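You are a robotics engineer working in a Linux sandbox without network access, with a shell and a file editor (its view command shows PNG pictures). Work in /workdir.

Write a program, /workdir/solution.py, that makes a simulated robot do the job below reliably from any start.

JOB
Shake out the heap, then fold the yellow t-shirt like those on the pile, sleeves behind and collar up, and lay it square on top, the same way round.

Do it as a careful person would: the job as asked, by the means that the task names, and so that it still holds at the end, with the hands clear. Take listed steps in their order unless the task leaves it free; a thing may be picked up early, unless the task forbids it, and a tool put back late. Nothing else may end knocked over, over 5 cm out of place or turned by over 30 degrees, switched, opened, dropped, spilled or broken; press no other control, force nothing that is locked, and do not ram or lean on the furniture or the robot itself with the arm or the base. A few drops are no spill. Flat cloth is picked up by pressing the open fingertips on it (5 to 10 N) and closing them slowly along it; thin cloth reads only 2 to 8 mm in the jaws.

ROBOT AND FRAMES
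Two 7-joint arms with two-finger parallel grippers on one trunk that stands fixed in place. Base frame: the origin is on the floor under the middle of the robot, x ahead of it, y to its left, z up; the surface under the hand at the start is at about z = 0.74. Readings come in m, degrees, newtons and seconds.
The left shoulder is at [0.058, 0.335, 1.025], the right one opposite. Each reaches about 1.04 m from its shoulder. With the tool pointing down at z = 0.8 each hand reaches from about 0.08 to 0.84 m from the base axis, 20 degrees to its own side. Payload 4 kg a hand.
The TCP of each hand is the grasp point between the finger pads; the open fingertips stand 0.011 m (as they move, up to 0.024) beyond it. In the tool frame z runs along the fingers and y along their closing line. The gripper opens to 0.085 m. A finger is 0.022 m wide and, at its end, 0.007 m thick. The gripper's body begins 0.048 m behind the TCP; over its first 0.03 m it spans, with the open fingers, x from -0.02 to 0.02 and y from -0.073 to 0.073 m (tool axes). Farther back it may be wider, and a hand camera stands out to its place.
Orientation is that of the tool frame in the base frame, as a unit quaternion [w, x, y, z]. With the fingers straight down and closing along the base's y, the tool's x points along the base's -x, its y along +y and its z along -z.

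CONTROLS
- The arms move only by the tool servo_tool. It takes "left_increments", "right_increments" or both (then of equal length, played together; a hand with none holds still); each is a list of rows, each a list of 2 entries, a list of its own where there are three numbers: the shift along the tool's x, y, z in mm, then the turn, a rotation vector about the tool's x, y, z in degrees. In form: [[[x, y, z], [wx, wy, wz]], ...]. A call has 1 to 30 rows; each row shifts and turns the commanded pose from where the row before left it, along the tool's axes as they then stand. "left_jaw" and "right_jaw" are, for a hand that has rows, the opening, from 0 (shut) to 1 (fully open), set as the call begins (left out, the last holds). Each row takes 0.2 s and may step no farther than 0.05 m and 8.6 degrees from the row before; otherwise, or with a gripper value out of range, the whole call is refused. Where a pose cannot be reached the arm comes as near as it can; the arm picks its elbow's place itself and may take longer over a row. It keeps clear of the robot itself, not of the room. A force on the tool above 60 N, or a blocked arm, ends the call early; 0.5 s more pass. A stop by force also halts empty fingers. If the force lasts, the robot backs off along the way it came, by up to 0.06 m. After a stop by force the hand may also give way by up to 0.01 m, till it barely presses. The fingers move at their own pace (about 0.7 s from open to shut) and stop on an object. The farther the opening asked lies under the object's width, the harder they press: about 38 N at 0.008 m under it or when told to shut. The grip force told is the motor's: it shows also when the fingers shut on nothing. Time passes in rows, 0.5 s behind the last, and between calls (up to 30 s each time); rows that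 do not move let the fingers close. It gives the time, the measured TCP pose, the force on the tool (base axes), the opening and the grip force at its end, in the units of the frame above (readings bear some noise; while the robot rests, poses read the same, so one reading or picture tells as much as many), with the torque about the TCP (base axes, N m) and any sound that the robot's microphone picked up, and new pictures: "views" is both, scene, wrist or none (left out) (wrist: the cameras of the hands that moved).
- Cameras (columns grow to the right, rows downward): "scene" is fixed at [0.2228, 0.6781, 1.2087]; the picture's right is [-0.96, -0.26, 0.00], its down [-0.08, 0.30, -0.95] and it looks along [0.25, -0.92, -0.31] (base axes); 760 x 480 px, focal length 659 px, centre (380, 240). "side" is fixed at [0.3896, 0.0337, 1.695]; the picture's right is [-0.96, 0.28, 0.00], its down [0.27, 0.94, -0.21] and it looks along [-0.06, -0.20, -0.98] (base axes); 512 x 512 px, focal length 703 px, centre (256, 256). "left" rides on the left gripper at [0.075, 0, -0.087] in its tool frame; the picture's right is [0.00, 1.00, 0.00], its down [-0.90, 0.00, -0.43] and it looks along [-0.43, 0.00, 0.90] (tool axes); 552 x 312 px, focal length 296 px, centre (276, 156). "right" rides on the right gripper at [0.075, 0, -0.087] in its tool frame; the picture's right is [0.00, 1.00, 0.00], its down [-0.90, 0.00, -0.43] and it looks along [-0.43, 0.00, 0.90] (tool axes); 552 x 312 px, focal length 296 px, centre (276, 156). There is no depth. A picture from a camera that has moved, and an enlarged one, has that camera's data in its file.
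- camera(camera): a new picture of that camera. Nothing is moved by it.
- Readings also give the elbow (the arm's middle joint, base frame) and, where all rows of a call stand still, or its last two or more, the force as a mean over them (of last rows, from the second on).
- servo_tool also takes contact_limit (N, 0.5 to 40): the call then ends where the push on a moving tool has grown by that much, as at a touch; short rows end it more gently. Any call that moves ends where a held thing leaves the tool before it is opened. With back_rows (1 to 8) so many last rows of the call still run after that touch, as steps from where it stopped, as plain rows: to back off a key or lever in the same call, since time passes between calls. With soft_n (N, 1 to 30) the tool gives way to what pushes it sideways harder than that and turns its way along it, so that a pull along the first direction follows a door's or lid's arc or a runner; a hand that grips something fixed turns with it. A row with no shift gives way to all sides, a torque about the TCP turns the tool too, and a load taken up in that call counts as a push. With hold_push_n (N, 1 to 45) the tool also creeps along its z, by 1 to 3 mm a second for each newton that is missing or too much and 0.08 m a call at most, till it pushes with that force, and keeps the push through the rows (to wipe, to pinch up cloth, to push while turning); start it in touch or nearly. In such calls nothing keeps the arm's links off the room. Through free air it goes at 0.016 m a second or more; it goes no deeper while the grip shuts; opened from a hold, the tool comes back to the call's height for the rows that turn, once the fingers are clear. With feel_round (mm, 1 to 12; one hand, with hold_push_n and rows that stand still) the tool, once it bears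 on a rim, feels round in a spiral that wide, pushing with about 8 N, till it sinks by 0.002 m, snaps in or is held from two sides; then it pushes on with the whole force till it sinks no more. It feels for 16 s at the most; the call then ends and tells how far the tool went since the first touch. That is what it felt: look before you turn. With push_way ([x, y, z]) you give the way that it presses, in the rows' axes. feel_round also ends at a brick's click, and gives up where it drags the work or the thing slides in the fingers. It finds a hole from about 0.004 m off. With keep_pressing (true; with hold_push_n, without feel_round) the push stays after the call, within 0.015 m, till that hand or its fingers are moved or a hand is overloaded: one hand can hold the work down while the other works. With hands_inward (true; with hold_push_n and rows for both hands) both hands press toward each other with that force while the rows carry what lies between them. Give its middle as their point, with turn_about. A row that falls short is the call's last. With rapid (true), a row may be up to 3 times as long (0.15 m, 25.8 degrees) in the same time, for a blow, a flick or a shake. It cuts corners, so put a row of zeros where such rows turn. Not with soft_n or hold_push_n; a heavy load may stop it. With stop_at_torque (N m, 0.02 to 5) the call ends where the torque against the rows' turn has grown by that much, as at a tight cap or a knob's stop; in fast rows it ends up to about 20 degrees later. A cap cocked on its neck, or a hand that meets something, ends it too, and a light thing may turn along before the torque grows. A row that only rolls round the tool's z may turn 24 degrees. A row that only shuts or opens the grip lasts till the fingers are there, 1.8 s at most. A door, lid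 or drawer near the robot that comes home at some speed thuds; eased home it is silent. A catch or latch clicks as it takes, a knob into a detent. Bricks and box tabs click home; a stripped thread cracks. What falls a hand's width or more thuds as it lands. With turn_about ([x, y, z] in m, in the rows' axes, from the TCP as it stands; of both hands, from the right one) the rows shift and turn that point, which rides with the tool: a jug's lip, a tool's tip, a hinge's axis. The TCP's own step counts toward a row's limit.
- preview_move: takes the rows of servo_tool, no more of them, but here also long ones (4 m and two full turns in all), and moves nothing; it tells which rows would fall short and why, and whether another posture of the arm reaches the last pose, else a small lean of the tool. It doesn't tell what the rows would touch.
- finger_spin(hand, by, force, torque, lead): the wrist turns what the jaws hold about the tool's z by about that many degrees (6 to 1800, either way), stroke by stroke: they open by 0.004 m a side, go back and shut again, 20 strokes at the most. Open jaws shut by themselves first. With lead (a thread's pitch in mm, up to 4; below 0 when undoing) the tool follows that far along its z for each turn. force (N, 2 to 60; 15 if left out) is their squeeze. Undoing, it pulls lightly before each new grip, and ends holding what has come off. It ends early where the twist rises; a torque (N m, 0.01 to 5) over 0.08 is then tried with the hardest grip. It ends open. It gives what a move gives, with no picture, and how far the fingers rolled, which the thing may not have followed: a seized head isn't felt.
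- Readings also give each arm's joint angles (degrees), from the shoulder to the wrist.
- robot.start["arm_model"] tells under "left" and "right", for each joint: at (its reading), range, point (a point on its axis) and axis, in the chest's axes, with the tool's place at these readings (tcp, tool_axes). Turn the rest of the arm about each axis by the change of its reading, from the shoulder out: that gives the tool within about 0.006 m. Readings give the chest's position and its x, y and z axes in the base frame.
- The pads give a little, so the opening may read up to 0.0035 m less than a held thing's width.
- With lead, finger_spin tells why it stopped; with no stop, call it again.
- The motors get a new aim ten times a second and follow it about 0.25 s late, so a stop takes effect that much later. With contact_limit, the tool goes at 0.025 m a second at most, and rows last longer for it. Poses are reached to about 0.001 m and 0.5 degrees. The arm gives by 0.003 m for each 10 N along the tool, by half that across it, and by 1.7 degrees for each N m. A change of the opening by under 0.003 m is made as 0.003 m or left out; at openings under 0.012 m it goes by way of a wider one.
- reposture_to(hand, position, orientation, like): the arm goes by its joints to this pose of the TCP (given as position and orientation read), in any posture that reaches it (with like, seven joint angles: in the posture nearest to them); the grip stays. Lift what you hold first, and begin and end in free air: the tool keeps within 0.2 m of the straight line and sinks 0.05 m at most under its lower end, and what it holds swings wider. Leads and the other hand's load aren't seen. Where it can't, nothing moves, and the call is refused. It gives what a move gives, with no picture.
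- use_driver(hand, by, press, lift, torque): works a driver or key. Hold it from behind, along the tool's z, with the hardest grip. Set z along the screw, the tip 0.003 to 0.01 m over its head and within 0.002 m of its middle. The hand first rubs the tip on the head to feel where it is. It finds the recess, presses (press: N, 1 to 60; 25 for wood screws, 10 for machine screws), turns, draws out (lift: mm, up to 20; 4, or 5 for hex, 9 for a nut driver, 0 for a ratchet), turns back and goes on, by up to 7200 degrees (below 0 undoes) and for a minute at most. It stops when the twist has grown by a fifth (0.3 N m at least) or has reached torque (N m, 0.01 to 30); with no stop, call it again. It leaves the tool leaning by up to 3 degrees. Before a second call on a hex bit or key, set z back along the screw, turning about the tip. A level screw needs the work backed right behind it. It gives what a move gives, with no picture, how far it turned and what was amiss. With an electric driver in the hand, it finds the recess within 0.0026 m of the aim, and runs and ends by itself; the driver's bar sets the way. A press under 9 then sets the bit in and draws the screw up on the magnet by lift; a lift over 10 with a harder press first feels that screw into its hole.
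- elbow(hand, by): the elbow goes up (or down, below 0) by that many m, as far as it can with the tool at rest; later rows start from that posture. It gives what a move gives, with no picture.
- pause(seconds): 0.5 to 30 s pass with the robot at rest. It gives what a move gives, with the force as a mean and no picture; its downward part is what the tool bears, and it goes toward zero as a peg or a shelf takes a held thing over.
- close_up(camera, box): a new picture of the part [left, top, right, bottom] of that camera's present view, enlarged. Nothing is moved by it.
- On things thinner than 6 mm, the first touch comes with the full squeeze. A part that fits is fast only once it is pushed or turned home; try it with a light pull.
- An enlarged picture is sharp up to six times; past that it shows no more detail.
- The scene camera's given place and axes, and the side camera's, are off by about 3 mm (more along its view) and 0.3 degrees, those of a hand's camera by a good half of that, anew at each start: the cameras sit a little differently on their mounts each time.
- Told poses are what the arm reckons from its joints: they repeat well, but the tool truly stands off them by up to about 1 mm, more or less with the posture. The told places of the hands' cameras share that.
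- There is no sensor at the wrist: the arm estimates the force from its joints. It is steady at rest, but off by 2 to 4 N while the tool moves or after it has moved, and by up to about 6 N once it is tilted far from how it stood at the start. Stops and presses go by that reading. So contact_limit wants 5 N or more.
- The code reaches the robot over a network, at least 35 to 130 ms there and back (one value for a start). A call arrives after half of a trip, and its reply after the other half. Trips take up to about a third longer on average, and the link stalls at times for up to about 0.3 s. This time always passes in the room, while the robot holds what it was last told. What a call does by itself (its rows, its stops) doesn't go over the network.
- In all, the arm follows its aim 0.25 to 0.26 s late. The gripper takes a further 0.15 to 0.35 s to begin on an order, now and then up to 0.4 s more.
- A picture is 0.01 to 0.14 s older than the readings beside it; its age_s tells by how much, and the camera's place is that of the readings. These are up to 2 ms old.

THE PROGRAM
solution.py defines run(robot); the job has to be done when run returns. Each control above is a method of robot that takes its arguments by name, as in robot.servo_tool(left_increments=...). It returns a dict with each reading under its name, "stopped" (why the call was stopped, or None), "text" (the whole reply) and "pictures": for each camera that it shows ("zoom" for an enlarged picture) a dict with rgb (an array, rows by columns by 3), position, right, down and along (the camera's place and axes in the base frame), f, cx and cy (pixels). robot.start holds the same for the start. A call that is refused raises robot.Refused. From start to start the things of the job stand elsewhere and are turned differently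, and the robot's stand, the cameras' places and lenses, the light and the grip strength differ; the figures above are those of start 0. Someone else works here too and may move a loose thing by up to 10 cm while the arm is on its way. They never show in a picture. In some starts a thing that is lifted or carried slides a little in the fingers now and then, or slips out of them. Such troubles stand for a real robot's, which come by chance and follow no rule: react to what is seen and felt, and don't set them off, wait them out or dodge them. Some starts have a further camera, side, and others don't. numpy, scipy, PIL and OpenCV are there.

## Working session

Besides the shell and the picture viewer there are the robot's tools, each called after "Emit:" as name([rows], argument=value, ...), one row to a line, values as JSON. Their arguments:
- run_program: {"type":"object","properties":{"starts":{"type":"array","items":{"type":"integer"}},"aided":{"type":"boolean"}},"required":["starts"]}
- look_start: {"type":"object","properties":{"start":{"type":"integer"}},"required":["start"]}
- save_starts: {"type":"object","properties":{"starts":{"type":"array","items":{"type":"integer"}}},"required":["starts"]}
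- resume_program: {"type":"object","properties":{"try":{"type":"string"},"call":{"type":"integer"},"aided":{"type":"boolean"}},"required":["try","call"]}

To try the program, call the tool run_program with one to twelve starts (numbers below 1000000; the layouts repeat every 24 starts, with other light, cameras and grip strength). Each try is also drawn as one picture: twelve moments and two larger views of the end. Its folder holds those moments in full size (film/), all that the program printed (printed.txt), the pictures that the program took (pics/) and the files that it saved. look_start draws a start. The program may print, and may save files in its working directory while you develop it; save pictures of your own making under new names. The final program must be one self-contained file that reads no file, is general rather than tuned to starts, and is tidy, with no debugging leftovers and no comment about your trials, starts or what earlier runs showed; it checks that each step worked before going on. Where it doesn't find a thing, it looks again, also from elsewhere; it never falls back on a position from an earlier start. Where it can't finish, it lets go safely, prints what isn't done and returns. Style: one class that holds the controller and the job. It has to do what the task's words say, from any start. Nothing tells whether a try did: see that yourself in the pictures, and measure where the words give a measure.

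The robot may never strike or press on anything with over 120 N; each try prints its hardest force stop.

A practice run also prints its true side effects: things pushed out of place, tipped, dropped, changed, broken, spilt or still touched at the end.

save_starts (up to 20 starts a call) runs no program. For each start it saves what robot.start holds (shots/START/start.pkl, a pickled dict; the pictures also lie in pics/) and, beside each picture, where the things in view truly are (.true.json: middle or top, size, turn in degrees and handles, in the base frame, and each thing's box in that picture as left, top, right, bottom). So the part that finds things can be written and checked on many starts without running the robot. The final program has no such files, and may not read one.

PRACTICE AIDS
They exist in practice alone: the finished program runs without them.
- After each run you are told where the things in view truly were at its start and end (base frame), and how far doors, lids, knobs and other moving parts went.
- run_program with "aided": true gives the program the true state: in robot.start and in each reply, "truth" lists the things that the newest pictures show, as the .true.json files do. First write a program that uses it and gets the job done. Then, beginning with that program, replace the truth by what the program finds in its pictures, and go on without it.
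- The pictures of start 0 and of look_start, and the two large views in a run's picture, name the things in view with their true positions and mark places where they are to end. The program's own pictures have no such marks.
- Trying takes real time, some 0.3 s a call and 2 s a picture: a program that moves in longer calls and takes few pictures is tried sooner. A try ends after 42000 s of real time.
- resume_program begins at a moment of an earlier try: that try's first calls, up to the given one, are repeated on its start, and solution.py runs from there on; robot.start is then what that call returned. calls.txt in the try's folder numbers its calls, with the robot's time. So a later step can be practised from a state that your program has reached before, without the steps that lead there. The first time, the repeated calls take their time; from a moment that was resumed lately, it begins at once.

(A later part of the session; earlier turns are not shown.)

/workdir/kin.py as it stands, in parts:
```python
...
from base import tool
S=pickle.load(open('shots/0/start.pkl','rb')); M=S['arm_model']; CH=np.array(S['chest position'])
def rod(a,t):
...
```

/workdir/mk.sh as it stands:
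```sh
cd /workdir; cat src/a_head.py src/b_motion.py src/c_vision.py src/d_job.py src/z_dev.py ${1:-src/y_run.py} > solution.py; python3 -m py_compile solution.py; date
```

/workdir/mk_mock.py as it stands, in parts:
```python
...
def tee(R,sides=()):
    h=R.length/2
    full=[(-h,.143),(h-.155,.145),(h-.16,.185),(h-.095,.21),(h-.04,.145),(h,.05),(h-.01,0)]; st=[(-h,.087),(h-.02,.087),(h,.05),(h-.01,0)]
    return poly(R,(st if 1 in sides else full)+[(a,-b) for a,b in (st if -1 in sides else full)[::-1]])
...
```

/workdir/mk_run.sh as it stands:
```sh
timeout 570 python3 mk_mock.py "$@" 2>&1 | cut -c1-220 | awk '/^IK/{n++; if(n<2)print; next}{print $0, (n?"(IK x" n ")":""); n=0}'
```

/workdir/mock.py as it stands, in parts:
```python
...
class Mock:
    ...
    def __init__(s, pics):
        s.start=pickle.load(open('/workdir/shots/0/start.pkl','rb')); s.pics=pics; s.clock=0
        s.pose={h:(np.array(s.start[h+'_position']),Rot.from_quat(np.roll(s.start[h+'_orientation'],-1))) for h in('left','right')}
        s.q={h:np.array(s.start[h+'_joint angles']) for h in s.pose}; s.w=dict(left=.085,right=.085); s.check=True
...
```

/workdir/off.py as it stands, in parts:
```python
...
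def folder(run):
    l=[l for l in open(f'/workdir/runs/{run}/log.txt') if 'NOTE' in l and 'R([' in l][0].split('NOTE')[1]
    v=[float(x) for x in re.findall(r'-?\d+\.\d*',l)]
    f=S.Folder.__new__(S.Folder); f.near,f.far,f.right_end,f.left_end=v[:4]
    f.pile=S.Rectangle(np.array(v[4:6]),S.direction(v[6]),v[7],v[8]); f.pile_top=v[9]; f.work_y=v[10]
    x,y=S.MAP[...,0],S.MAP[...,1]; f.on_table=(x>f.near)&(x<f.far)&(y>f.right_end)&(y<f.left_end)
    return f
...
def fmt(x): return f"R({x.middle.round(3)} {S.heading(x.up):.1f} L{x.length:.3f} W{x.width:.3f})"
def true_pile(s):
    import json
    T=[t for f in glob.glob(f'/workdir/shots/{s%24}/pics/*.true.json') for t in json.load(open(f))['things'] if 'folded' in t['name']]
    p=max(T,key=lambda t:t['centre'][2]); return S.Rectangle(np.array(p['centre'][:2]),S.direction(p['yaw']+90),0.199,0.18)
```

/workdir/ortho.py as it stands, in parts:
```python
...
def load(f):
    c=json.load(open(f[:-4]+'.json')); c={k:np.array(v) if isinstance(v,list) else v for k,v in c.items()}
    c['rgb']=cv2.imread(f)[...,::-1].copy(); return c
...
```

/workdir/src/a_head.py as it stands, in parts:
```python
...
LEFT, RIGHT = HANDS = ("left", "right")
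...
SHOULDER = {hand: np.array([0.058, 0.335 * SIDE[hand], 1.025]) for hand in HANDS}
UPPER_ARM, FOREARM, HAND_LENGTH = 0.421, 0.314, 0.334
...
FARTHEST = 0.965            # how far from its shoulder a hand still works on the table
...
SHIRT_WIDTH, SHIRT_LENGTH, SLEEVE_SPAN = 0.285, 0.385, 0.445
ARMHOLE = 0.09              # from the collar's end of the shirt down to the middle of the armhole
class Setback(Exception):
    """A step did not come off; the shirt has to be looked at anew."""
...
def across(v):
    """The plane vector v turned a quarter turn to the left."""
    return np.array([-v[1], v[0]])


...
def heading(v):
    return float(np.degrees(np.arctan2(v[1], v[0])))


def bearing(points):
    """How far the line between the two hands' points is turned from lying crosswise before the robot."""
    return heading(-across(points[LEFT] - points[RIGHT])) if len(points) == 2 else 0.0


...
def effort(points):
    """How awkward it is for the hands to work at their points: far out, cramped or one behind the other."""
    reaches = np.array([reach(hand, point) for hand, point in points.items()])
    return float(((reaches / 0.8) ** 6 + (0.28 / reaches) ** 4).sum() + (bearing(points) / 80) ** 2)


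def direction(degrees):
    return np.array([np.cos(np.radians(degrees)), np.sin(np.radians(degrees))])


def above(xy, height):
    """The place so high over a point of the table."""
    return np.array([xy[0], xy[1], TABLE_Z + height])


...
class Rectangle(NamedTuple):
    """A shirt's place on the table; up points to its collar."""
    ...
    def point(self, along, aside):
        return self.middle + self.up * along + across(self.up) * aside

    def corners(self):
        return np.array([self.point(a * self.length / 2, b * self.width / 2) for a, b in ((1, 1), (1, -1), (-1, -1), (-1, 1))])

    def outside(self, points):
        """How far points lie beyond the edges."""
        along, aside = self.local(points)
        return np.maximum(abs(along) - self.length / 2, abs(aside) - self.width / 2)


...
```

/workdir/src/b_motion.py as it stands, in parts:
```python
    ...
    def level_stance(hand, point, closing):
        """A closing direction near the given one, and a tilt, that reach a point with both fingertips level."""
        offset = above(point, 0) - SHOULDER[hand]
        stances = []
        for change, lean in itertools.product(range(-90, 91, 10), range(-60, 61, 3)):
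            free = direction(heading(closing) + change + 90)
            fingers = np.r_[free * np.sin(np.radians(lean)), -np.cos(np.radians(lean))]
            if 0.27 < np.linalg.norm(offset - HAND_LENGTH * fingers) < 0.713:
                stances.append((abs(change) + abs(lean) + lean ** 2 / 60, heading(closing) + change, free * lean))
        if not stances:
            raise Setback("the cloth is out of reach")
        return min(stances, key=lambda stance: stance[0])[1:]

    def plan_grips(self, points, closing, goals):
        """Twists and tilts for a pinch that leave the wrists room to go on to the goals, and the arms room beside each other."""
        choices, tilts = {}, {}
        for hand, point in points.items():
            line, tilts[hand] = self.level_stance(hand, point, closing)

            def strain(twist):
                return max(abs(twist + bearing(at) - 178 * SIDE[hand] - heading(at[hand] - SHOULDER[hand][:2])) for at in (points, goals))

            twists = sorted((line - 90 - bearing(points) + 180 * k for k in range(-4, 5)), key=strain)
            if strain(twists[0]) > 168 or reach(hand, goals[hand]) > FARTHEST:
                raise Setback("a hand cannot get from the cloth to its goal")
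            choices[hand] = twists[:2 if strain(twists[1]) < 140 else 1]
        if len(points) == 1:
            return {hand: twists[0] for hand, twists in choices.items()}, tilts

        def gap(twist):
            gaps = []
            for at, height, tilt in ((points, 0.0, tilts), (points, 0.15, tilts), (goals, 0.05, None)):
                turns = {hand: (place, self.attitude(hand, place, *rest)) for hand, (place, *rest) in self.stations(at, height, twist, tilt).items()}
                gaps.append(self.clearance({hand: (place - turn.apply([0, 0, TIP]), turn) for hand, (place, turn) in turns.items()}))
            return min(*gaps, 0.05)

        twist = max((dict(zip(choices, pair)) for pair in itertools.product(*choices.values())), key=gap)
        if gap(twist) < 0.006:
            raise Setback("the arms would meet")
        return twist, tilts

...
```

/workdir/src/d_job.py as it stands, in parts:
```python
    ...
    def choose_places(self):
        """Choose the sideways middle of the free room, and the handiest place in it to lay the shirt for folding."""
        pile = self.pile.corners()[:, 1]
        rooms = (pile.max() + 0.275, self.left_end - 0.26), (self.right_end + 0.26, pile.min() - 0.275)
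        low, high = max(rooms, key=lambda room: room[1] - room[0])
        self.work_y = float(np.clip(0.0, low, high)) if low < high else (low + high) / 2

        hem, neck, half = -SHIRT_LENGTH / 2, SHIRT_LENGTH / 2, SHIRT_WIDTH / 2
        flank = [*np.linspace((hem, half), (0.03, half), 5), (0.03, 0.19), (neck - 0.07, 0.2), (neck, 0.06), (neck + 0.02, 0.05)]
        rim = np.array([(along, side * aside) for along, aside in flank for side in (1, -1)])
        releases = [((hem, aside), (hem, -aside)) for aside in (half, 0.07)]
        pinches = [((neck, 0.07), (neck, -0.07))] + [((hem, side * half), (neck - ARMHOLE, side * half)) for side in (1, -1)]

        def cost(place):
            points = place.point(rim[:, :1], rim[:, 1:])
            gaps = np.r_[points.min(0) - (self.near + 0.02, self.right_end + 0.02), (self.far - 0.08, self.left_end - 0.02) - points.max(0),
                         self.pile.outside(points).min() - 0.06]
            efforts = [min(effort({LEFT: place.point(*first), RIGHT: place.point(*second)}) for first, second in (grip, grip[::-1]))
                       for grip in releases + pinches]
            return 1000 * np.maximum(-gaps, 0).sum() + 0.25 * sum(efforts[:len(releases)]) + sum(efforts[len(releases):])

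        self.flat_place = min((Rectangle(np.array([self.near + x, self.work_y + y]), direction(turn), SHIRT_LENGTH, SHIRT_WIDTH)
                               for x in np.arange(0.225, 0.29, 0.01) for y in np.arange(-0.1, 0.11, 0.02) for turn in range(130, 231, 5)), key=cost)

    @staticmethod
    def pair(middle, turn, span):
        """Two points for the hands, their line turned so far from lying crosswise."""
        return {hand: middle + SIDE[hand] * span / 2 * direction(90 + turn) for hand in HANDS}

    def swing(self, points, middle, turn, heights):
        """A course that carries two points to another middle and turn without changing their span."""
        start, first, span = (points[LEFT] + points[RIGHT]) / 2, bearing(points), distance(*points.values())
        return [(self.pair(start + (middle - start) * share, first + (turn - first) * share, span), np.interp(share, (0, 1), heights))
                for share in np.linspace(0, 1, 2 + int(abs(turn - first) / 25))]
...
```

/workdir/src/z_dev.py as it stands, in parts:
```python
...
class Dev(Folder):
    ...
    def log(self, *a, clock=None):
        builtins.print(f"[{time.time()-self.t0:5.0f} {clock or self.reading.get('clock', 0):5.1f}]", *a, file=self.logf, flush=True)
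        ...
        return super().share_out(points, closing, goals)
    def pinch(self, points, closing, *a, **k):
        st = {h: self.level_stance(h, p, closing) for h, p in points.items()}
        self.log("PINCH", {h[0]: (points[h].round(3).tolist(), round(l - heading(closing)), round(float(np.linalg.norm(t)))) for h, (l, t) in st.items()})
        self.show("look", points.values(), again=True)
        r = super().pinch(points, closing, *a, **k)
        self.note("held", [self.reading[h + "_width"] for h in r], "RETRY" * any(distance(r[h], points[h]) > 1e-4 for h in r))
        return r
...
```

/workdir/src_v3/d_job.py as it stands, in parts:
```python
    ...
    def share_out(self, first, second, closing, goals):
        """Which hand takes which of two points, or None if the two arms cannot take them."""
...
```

```bash
cd /workdir && python3 - <<'E'
z=open('src/z_dev.py').read()
z=z.replace('''    def pinch(self, points''','''    def plan_grips(self, points, closing, goals):
        try: return super().plan_grips(points, closing, goals)
        except Setback as e:
            self.log("NOPLAN", e, {h[0]: (points[h].round(2).tolist(), goals[h].round(2).tolist()) for h in points}); raise
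    def pinch(self, points''',1)
open('src/z_dev.py','w').write(z)
E
sh mk.sh; for s in 7 15 19 14; do sh mk_run.sh $s >/dev/null; echo "== $s"; grep -aE "NOPLAN|PINCH|PRINT|NOTE 0|packet" /tmp/mock/log.txt | cut -c14-200; done
```

```text
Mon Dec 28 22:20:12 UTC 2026
== 7
 NOTE 0.31 0.882 -0.53 0.53 R([ 0.592 -0.201] -15.0 L0.186 W0.174) 0.789 0.182 R([0.565 0.182] -130.0 L0.385 W0.285)
 PINCH {'l': ([0.585, 0.174], 0, 0), 'r': ([0.62, -0.003], 0, 0)}
 PINCH {'r': ([0.654, 0.045], 0, 0), 'l': ([0.669, 0.3], 0, 0)}
 PINCH {'r': ([0.78, 0.24], 0, 42), 'l': ([0.583, 0.404], 0, 0)}
 PINCH {'l': ([0.359, 0.232], 0, 0), 'r': ([0.529, 0.023], 0, 0)}
 PINCH {'r': ([0.738, 0.277], 0, 39), 'l': ([0.625, 0.368], 0, 0)}
 NOPLAN the arms would meet {'l': ([0.63, 0.36], [0.72, 0.35]), 'r': ([0.73, 0.28], [0.47, 0.39])}
 NOPLAN the arms would meet {'l': ([0.63, 0.36], [0.47, -0.03]), 'r': ([0.73, 0.28], [0.72, 0.01])}
 PRINT Beginning anew: zero-size array to reduction operation maximum which has no identity
== 15
 NOTE 0.21 0.782 -0.48 0.48 R([ 0.585 -0.197] 15.0 L0.186 W0.174) 0.789 0.186 R([0.465 0.166] -130.0 L0.385 W0.285)
 NOPLAN the arms would meet {'l': ([0.45, 0.16], [0.28, 0.42]), 'r': ([0.53, -0.0], [0.28, -0.05])}
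 PINCH {'l': ([0.453, 0.158], 0, 0)}
 PINCH {'r': ([0.554, 0.049], 0, 0), 'l': ([0.569, 0.304], 0, 0)}
 PINCH {'r': ([0.68, 0.224], 0, 24), 'l': ([0.483, 0.388], 0, 0)}
 PINCH {'l': ([0.259, 0.216], 0, 6), 'r': ([0.429, 0.007], 0, 0)}
 PINCH {'r': ([0.638, 0.261], 0, 21), 'l': ([0.525, 0.352], 0, 0)}
 NOPLAN a hand cannot get from the cloth to its goal {'l': ([0.53, 0.35], [0.62, 0.35]), 'r': ([0.63, 0.26], [0.37, 0.4])}
 PINCH {'l': ([0.528, 0.347], 0, 0), 'r': ([0.632, 0.26], 0, 21)}
 PRINT Shaking out anew: the arms would meet
== 19
 NOTE 0.36 0.932 -0.48 0.48 R([ 0.636 -0.222] -13.0 L0.186 W0.174) 0.789 0.159 R([0.615 0.159] -130.0 L0.385 W0.285)
 PINCH {'l': ([0.636, 0.192], 0, 0), 'r': ([0.69, 0.02], -10, 9)}
 PINCH {'r': ([0.704, 0.021], 0, 6), 'l': ([0.719, 0.278], 0, 0)}
 PINCH {'r': ([0.671, -0.022], 0, 0), 'l': ([0.827, 0.209], -10, 21)}
 PINCH {'r': ([0.427, 0.183], 0, 0), 'l': ([0.628, 0.376], 0, 0)}
 PINCH {'r': ([0.556, -0.013], 0, 0), 'l': ([0.456, 0.069], 0, 0)}
 NOTE packet fit R([0.683 0.239] 49.8 L0.202 W0.173) 0.034
 NOTE packet R([0.683 0.239] 49.7 L0.202 W0.174)
 NOPLAN the arms would meet {'l': ([0.57, 0.22], [0.78, -0.18]), 'r': ([0.68, 0.13], [0.75, -0.32])}
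 PINCH {'r': ([0.627, 0.173], 30, 18)}
== 14
 NOTE 0.41 0.982 -0.238 0.824 R([0.659 0.026] -24.0 L0.186 W0.174) 0.789 0.418 R([0.665 0.398] -135.0 L0.385 W0.285)
 PINCH {'l': ([0.617, 0.43], 0, 0), 'r': ([0.727, 0.288], -60, 45)}
 NOPLAN a hand cannot get from the cloth to its goal {'r': ([0.75, 0.28], [0.89, 0.45]), 'l': ([0.77, 0.54], [0.71, 0.62])}
 NOPLAN a hand cannot get from the cloth to its goal {'r': ([0.75, 0.28], [0.82, 0.59]), 'l': ([0.77, 0.54], [0.57, 0.63])}
 NOPLAN the arms would meet {'r': ([0.75, 0.28], [0.57, 0.21]), 'l': ([0.77, 0.54], [0.82, 0.25])}
 PINCH {'l': ([0.617, 0.43], 0, 0), 'r': ([0.727, 0.288], -60, 45)}
 PINCH {'r': ([0.705, 0.213], 0, 27), 'l': ([0.88, 0.43], -10, 24)}
 PINCH {'r': ([0.48, 0.439], 0, 33), 'l': ([0.696, 0.614], 0, 0)}
 NOPLAN a hand cannot get from the cloth to its goal {'r': ([0.59, 0.23], [0.83, 0.47]), 'l': ([0.5, 0.32], [0.73, 0.56])}
 PINCH {'l': ([0.548, 0.281], 0, 0)}
 NOTE packet fit R([0.74  0.473] 44.7 L0.201 W0.174) 0.034
 NOTE packet R([0.741 0.472] 44.1 L0.201 W0.174)
 PINCH {'l': ([0.631, 0.461], 0, 0), 'r': ([0.727, 0.362], -70, 57)}
```

```bash
cd /workdir && python3 - <<'E'
import pickle
print(pickle.load(open('shots/0/start.pkl','rb'))['arm_model']['left']['range'])
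d=open('src/d_job.py').read()
old=d[d.index('        releases = [((hem, aside)'):d.index('        def cost(place):')]
new='''        grips = [(0.3, (hem, half), (hem, -half)), (1, (neck, 0.07), (neck, -0.07)), (0.03, (hem, 0.07), (hem, -0.07)),
                 (1, (hem, half), (neck - ARMHOLE, half)), (1, (hem, -half), (neck - ARMHOLE, -half))]

'''
d=d.replace(old,new)
old=d[d.index('            efforts = [min(effort({LEFT'):d.index('        self.flat_place = min(')]
new='''            efforts = [weight * min(effort({LEFT: place.point(*first), RIGHT: place.point(*second)}) for first, second in (grip, grip[::-1]))
                       for weight, *grip in grips]
            return 1000 * np.maximum(-gaps, 0).sum() + sum(efforts)

'''
d=d.replace(old,new).replace('range(130, 231, 5)','range(135, 226, 5)')
open('src/d_job.py','w').write(d)
a=open('src/a_head.py').read()
a=a.replace('''    return float(((reaches / 0.8) ** 6 + (0.28 / reaches) ** 4).sum() + (bearing(points) / 80) ** 2)''','''    strain = (reaches / 0.8) ** 6 + (0.28 / reaches) ** 4 + 600 * np.maximum(reaches + 0.02 - FARTHEST, 0)
    return float(strain.sum() + (bearing(points) / 80) ** 2)''')
open('src/a_head.py','w').write(a)
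b=open('src/b_motion.py').read()
b=b.replace('strain(twists[1]) < 140','strain(twists[1]) < 160').replace('strain(twists[0]) > 168','strain(twists[0]) > 160').replace('return min(*gaps, 0.05)','return min(*gaps, 0.03)')
open('src/b_motion.py','w').write(b)
m=open('mk_mock.py').read().replace("(h-.04,.145),(h,.05)","(h-.05,.145),(h,.05)"); open('mk_mock.py','w').write(m)
E
sh mk.sh; sh mk_run.sh 0 1 2 3 4 5 6 7 8 9 10 11 > /tmp/a.txt & cd /workdir; sed 's#/tmp/mock#/tmp/mock2#g' mk_mock.py > /tmp/mk2.py; timeout 570 python3 /tmp/mk2.py 12 13 14 15 16 17 18 19 20 21 22 23 2>&1 | cut -c1-220 | awk '/^IK/{n++; if(n<2)print; next}{print $0, (n?"(IK x" n ")":""); n=0}' > /tmp/b.txt; wait; cat /tmp/a.txt /tmp/b.txt
```

```text
[[-175.0, 175.0], [-126.0, 126.0], [-175.0, 175.0], [2.0, 145.0], [-175.0, 175.0], [-117.0, 117.0], [-175.0, 175.0]]
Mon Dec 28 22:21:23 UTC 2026
0 ok 118 -135 gap 0.017 (5, 'right') wall 0.001 0:0/0:0 0:0/0:0 0:0/0:0 0:0/0:0 0:0/0:0 0:0/0:0 
1 ok 116 -135 gap 0.028 (5, 'right') wall 0.001 0:0/0:0 0:0/0:0 0:0/0:0 0:0/0:0 0:0/0:0 0:0/0:0 
2 ok 117 -135 gap 0.027 (5, 'right') wall -0.014 0:0/0:0 0:0/0:0 0:0/-10:18 0:0/0:0 0:0/0:0 0:0/0:0 
3 ok 118 -140 gap 0.028 (5, 'right') wall -0.014 0:0/0:0 0:0/0:0 0:0/0:9 0:0/0:0 0:0/0:0 0:0/0:0 
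4 ok 119 -135 gap 0.012 (1, 'right') wall -0.026 0:0/0:0 0:3/0:0 0:0/-20:21 0:0/0:0 0:0/0:0 0:0/10:18 
5 ok 118 140 gap 0.017 (1, 'right') wall -0.037 0:12/0:0 0:0/0:0 0:0/0:0 0:0/20:24 0:0/0:0 0:0 
6 ok 117 -135 gap 0.014 (1, 'right') wall 0.001 0:0/0:0 0:0/0:0 0:0/0:0 0:0/0:0 0:0/0:0 0:0/0:0 
7 ok 118 -135 gap 0.024 (5, 'right') wall -0.008 0:0/0:0 0:0/0:0 0:0/0:9 0:0/0:0 0:0/0:0 0:0/20:18 
8 ok 117 -135 gap 0.024 (1, 'right') wall -0.013 0:0/0:3 0:0/0:0 0:0/0:15 0:0/0:0 0:0/0:0 0:0/0:0 
9 ok 118 -135 gap 0.034 (5, 'right') wall -0.015 0:0/0:0 0:0/0:0 0:0/-10:18 0:0/0:0 0:0/0:0 0:0/0:0 
10 ok 117 -135 gap 0.028 (5, 'right') wall 0.001 0:0/0:0 0:0/0:0 0:0/0:0 0:0/0:0 0:0/0:0 0:0/0:0 
11 ok 118 -140 gap 0.031 (3, 'right') wall -0.004 0:0/0:0 0:0/0:0 0:0/0:0 0:0/0:0 0:0/0:0 0:0/0:0 
12 ok 117 -135 gap 0.02 (1, 'right') wall 0.001 0:0/0:0 0:0/0:0 0:0/0:0 0:0/0:0 0:0/0:0 0:0/0:0 
13 ok 117 -135 gap 0.023 (1, 'right') wall 0.001 0:0/0:0 0:0/0:0 0:0/0:0 0:0/0:0 0:0/0:0 0:0/0:0 
14 ok 123 -170 gap 0.011 (3, 'left') wall -0.105 0:0/-60:45 0:0/-60:45 0:0 0:0 0:0 0:0/-30:39 
15 ok 117 -135 gap 0.028 (5, 'right') wall 0.017 0:0/0:0 0:0/0:0 0:0/0:0 0:0/0:0 0:0/0:0 0:0/0:0 
16 ok 118 -140 gap 0.01 (1, 'right') wall -0.037 0:0/0:0 0:0/0:0 0:0/-20:24 0:0/0:0 0:0/0:0 0:0/0:0 
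17 ok 117 -135 gap 0.009 (1, 'right') wall 0.001 0:0/0:0 0:0/0:0 0:0/0:0 0:0/0:0 0:0/0:0 0:0/10:6 
18 ok 117 -135 gap 0.014 (1, 'right') wall -0.012 0:0/0:0 0:0/0:0 0:0/0:15 0:0/0:0 0:0/0:0 0:0/0:0 
19 ok 120 -145 gap 0.028 (5, 'right') wall -0.035 0:0/-10:9 0:6/0:0 0:0/0:18 0:0/0:0 0:0/0:0 0:0/-30:15 
20 ok 118 -140 gap 0.017 (1, 'right') wall -0.01 0:0/0:0 0:0/0:0 0:0/0:6 0:0/0:0 0:0/0:0 0:0/-20:15 
21 ok 117 -135 gap 0.042 (1, 'left') wall 0.001 0:0/0:0 0:0/0:0 0:0/0:0 0:0/0:0 0:0/0:0 0:0/0:0 
22 ok 118 -140 gap 0.025 (1, 'right') wall -0.034 0:0/0:0 0:0/0:0 0:0/-10:24 0:0/0:0 0:0/0:0 0:0/10:6 
23 ok 118 -135 gap 0.019 (1, 'right') wall -0.016 0:0/0:0 0:0/0:0 0:0/0:21 0:0/0:0 0:0/0:0 0:0/0:0 
```

```bash
cd /workdir && python3 - <<'E'
d=open('src/d_job.py').read()
old=d[d.index('        grips = [(0.3,'):d.index('        def cost(place):')]
new='''        grips = [(0.3, (hem, half), (hem, -half)), (1, (neck, 0.07), (neck, -0.07)), (1, (0, 0.07), (0, -0.07)),
                 (1, (hem, half), (neck - ARMHOLE, half)), (1, (hem, -half), (neck - ARMHOLE, -half))]

'''
d=d.replace(old,new)
open('src/d_job.py','w').write(d)
E
sh mk.sh; cat > /tmp/p14.py <<'E'
import sys; sys.path.insert(0,'/workdir')
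import os; os.chdir('/workdir')
from off import *
f=folder('010_start14'); f.pile=true_pile(14)._replace(length=.186,width=.174); f.choose_places(); print(fmt(f.flat_place))
L,W=.385,.285
for turn in list(range(135,226,10)):
  best=None
  for y in np.arange(.30,.46,.02):
    for x in (.625,.645):
      p=S.Rectangle(np.array([x,y]),S.direction(turn),L,W)
      fl=np.array([(a,s*b) for a,b in [*np.linspace((-L/2,W/2),(0.03,W/2),5),(0.03,.19),(L/2-.07,.2),(L/2,.06)] for s in (1,-1)])
      P=p.point(fl[:,:1],fl[:,1:]); 
      if f.pile.outside(P).min()<.05 or P[:,0].min()<f.near+.015: continue
      c=[np.array([.76,.555]),np.array([.76,.285])][::-1]
      r=[bool(f.share_out(c,np.array([0,1.]),[p.point(-L/2,s*.125) for s in (1,-1)]))]
      for s in (1,-1): r.append(bool(f.share_out([p.point(L/2-.09,s*.155),p.point(-L/2+.018,s*.13)],-s*S.across(p.up),[p.point(L/2-.09,s*.04),p.point(-L/2+.018,s*.065)])))
      r.append(bool(f.share_out([p.point(L/2-.02,s*.065) for s in (1,-1)],-p.up,[p.point(-L/2+.03,s*.065) for s in (1,-1)])))
      sc=r[0]*10+sum(r)
      if best is None or sc>best[0]: best=(sc,x,round(y,2),r)
  print(turn,best)
E
python3 /tmp/p14.py
```

```text
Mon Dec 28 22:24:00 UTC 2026
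R([0.645 0.378] -170.0 L0.385 W0.285)
135 None
145 (13, 0.645, np.float64(0.38), [True, True, False, True])
155 (13, 0.625, np.float64(0.36), [True, True, False, True])
165 (13, 0.645, np.float64(0.36), [True, True, False, True])
175 (11, 0.625, np.float64(0.4), [True, False, False, False])
185 (1, 0.625, np.float64(0.4), [False, False, True, False])
195 (0, 0.645, np.float64(0.44), [False, False, False, False])
205 (2, 0.645, np.float64(0.44), [False, True, True, False])
215 (2, 0.645, np.float64(0.46), [False, True, True, False])
225 None
```

```bash
cd /workdir && python3 - <<'E'
d=open('src/d_job.py').read()
old=d[d.index('        hem, neck, half = '):d.index('    @staticmethod\n    def pair(')]
new='''        hem, neck, half = -SHIRT_LENGTH / 2, SHIRT_LENGTH / 2, SHIRT_WIDTH / 2
        flank = [*np.linspace((hem, half), (0.03, half), 5), (0.03, 0.19), (neck - 0.07, 0.2), (neck, 0.06), (neck + 0.02, 0.05)]
        rim = np.array([(along, side * aside) for along, aside in flank for side in (1, -1)])
        both, sides = np.array([[1, 1], [1, -1]]), np.array([[hem + 0.018, half - 0.013], [neck - ARMHOLE, half + 0.015]])
        moves = [       # weight, price of being out of reach, points, their goals and the way the fingers close, in the shirt's axes
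            (0.3, 100, both * (hem, half - 0.015), both * (hem, half - 0.015), (0, 1)),
            *((1, 5, sides * side, sides * side * (1, 0.4), (0, 1)) for side in both),
            (1, 5, both * (neck - 0.02, 0.065), both * (hem + 0.02, 0.065), (1, 0)),
            (1, 5, both * (-0.02, 0.068), both * (-0.02, 0.068), (1, 0))]

        def cost(place):
            points = place.points(rim)
            gaps = np.r_[points.min(0) - (self.near + 0.02, self.right_end + 0.02), (self.far - 0.08, self.left_end - 0.02) - points.max(0),
                         self.pile.outside(points).min() - 0.055]
            efforts = [weight * min(effort(dict(zip(hands, place.points(grips)))) for hands in (HANDS, HANDS[::-1])) for weight, _, grips, *_ in moves]
            return 1000 * np.maximum(-gaps, 0).sum() + sum(efforts)

        def handicap(place):
            return sum(price for _, price, grips, goals, closing in moves
                       if not self.share_out(place.points(grips), place.point(*closing) - place.middle, place.points(goals)))

        middles = [np.array([self.near + x, self.work_y + y]) for x in np.arange(0.225, 0.29, 0.01) for y in np.arange(-0.1, 0.11, 0.02)]
        places = [min((Rectangle(middle, direction(turn), SHIRT_LENGTH, SHIRT_WIDTH) for middle in middles), key=cost) for turn in range(135, 226, 5)]
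        self.flat_place = min(places, key=lambda place: cost(place) + handicap(place))

'''
d=d.replace(old,new)
open('src/d_job.py','w').write(d)
a=open('src/a_head.py').read()
a=a.replace('''    def corners(self):
        return np.array([self.point(a * self.length / 2, b * self.width / 2) for a, b in ((1, 1), (1, -1), (-1, -1), (-1, 1))])
''','''    def points(self, pairs):
        return self.point(pairs[:, :1], pairs[:, 1:])

    def corners(self):
        return self.points(np.array([(1, 1), (1, -1), (-1, -1), (-1, 1)]) * (self.length / 2, self.width / 2))
''')
a=a.replace(''' + 600 * np.maximum(reaches + 0.02 - FARTHEST, 0)''',''' + 100 * np.maximum(reaches + 0.02 - FARTHEST, 0)''')
open('src/a_head.py','w').write(a)
b=open('src/b_motion.py').read()
i,j=b.index('        offset = above(point, 0) - SHOULDER[hand]\n        stances'),b.index('    def plan_grips')
b=b[:i]+'''        changes, leans = (grid.ravel() for grid in np.meshgrid(np.arange(-90, 91, 10), np.arange(-60, 61, 3), indexing="ij"))
        free = direction(heading(closing) + changes + 90)
        fingers = np.c_[(free * np.sin(np.radians(leans))).T, -np.cos(np.radians(leans))]
        span = np.linalg.norm(above(point, 0) - SHOULDER[hand] - HAND_LENGTH * fingers, axis=1)
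        costs = np.where((span > 0.27) & (span < 0.713), abs(changes) + abs(leans) + leans ** 2 / 60, np.inf)
        best = np.argmin(costs)
        if np.isinf(costs[best]):
            raise Setback("the cloth is out of reach")
        return heading(closing) + changes[best], free[:, best] * leans[best]

'''+b[j:]
open('src/b_motion.py','w').write(b)
z=open('src/z_dev.py').read()
z=z.replace('''            self.log("NOPLAN"''','''            if self.flat_place: self.log("NOPLAN"''').replace(''' for h in points}); raise''',''' for h in points})
            raise''').replace("round(l - heading(closing))","round(float(l - heading(closing)))")
open('src/z_dev.py','w').write(z)
E
sh mk.sh; time python3 /tmp/p14.py | head -1; sh mk_run.sh 4 5 7 19 20 21 14; grep -aE "NOPLAN|PINCH|PRINT|NOTE 0|packet" /tmp/mock/log.txt | cut -c14-200
```

```text
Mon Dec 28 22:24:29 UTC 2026
R([0.655 0.338] 160.0 L0.385 W0.285)
4 ok 119 -140 gap 0.012 (1, 'right') wall -0.034 0:0/0:0 0:3/0:0 0:0/-10:24 0:0/0:0 0:0/0:0 0:0/10:12 
5 ok 118 145 gap 0.017 (1, 'right') wall -0.048 0:12/0:0 0:0/0:0 0:0/0:0 0:0/20:24 0:0/0:0 0:0 
7 ok 118 -140 gap 0.028 (5, 'right') wall -0.011 0:0/0:0 0:0/0:0 0:0/0:6 0:0/0:0 0:0/0:0 0:0/-20:12 
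19 ok 118 -140 gap 0.027 (5, 'right') wall -0.028 0:0/-10:9 0:6/0:0 0:0/-10:18 0:0/0:0 0:0/0:0 0:0/30:18 
20 ok 118 -135 gap 0.017 (1, 'right') wall -0.009 0:0/0:0 0:0/0:0 0:0/0:9 0:0/0:0 0:0/0:0 0:0/10:12 
21 ok 116 -145 gap 0.029 (3, 'right') wall -0.001 0:0/0:0 0:0/0:0 0:0/0:0 0:0/0:0 0:0/0:0 0:0/0:0 
14 ok 121 160 gap -0.012 (3, 'right') wall -0.037 0:0/-60:45 30:45/0:6 0:0/30:33 0:0 0:15/0:0 0:0/0:27 
 NOTE 0.41 0.982 -0.238 0.824 R([0.659 0.026] -24.0 L0.186 W0.174) 0.789 0.418 R([0.655 0.338] 160.0 L0.385 W0.285)
 PINCH {'l': ([0.617, 0.43], 0, 0), 'r': ([0.727, 0.288], -60, 45)}
 PINCH {'r': ([0.754, 0.281], 30, 45), 'l': ([0.769, 0.538], 0, 6)}
 PINCH {'l': ([0.504, 0.223], 0, 0), 'r': ([0.774, 0.155], 30, 33)}
 NOPLAN the cloth is out of reach {'l': ([0.61, 0.52], [0.57, 0.41]), 'r': ([0.86, 0.4], [0.84, 0.34])}
 PINCH {'l': ([0.613, 0.523], 0, 0)}
 PINCH {'r': ([0.474, 0.336], 0, 15), 'l': ([0.516, 0.459], 0, 0)}
 NOTE packet fit R([0.753 0.302] -20.0 L0.199 W0.173) 0.034
 NOTE packet R([0.754 0.302] -20.1 L0.199 W0.176)
 PINCH {'l': ([0.697, 0.397], 0, 0), 'r': ([0.649, 0.265], 0, 27)}
real	0m1.648s
user	0m1.795s
sys	0m0.032s
```

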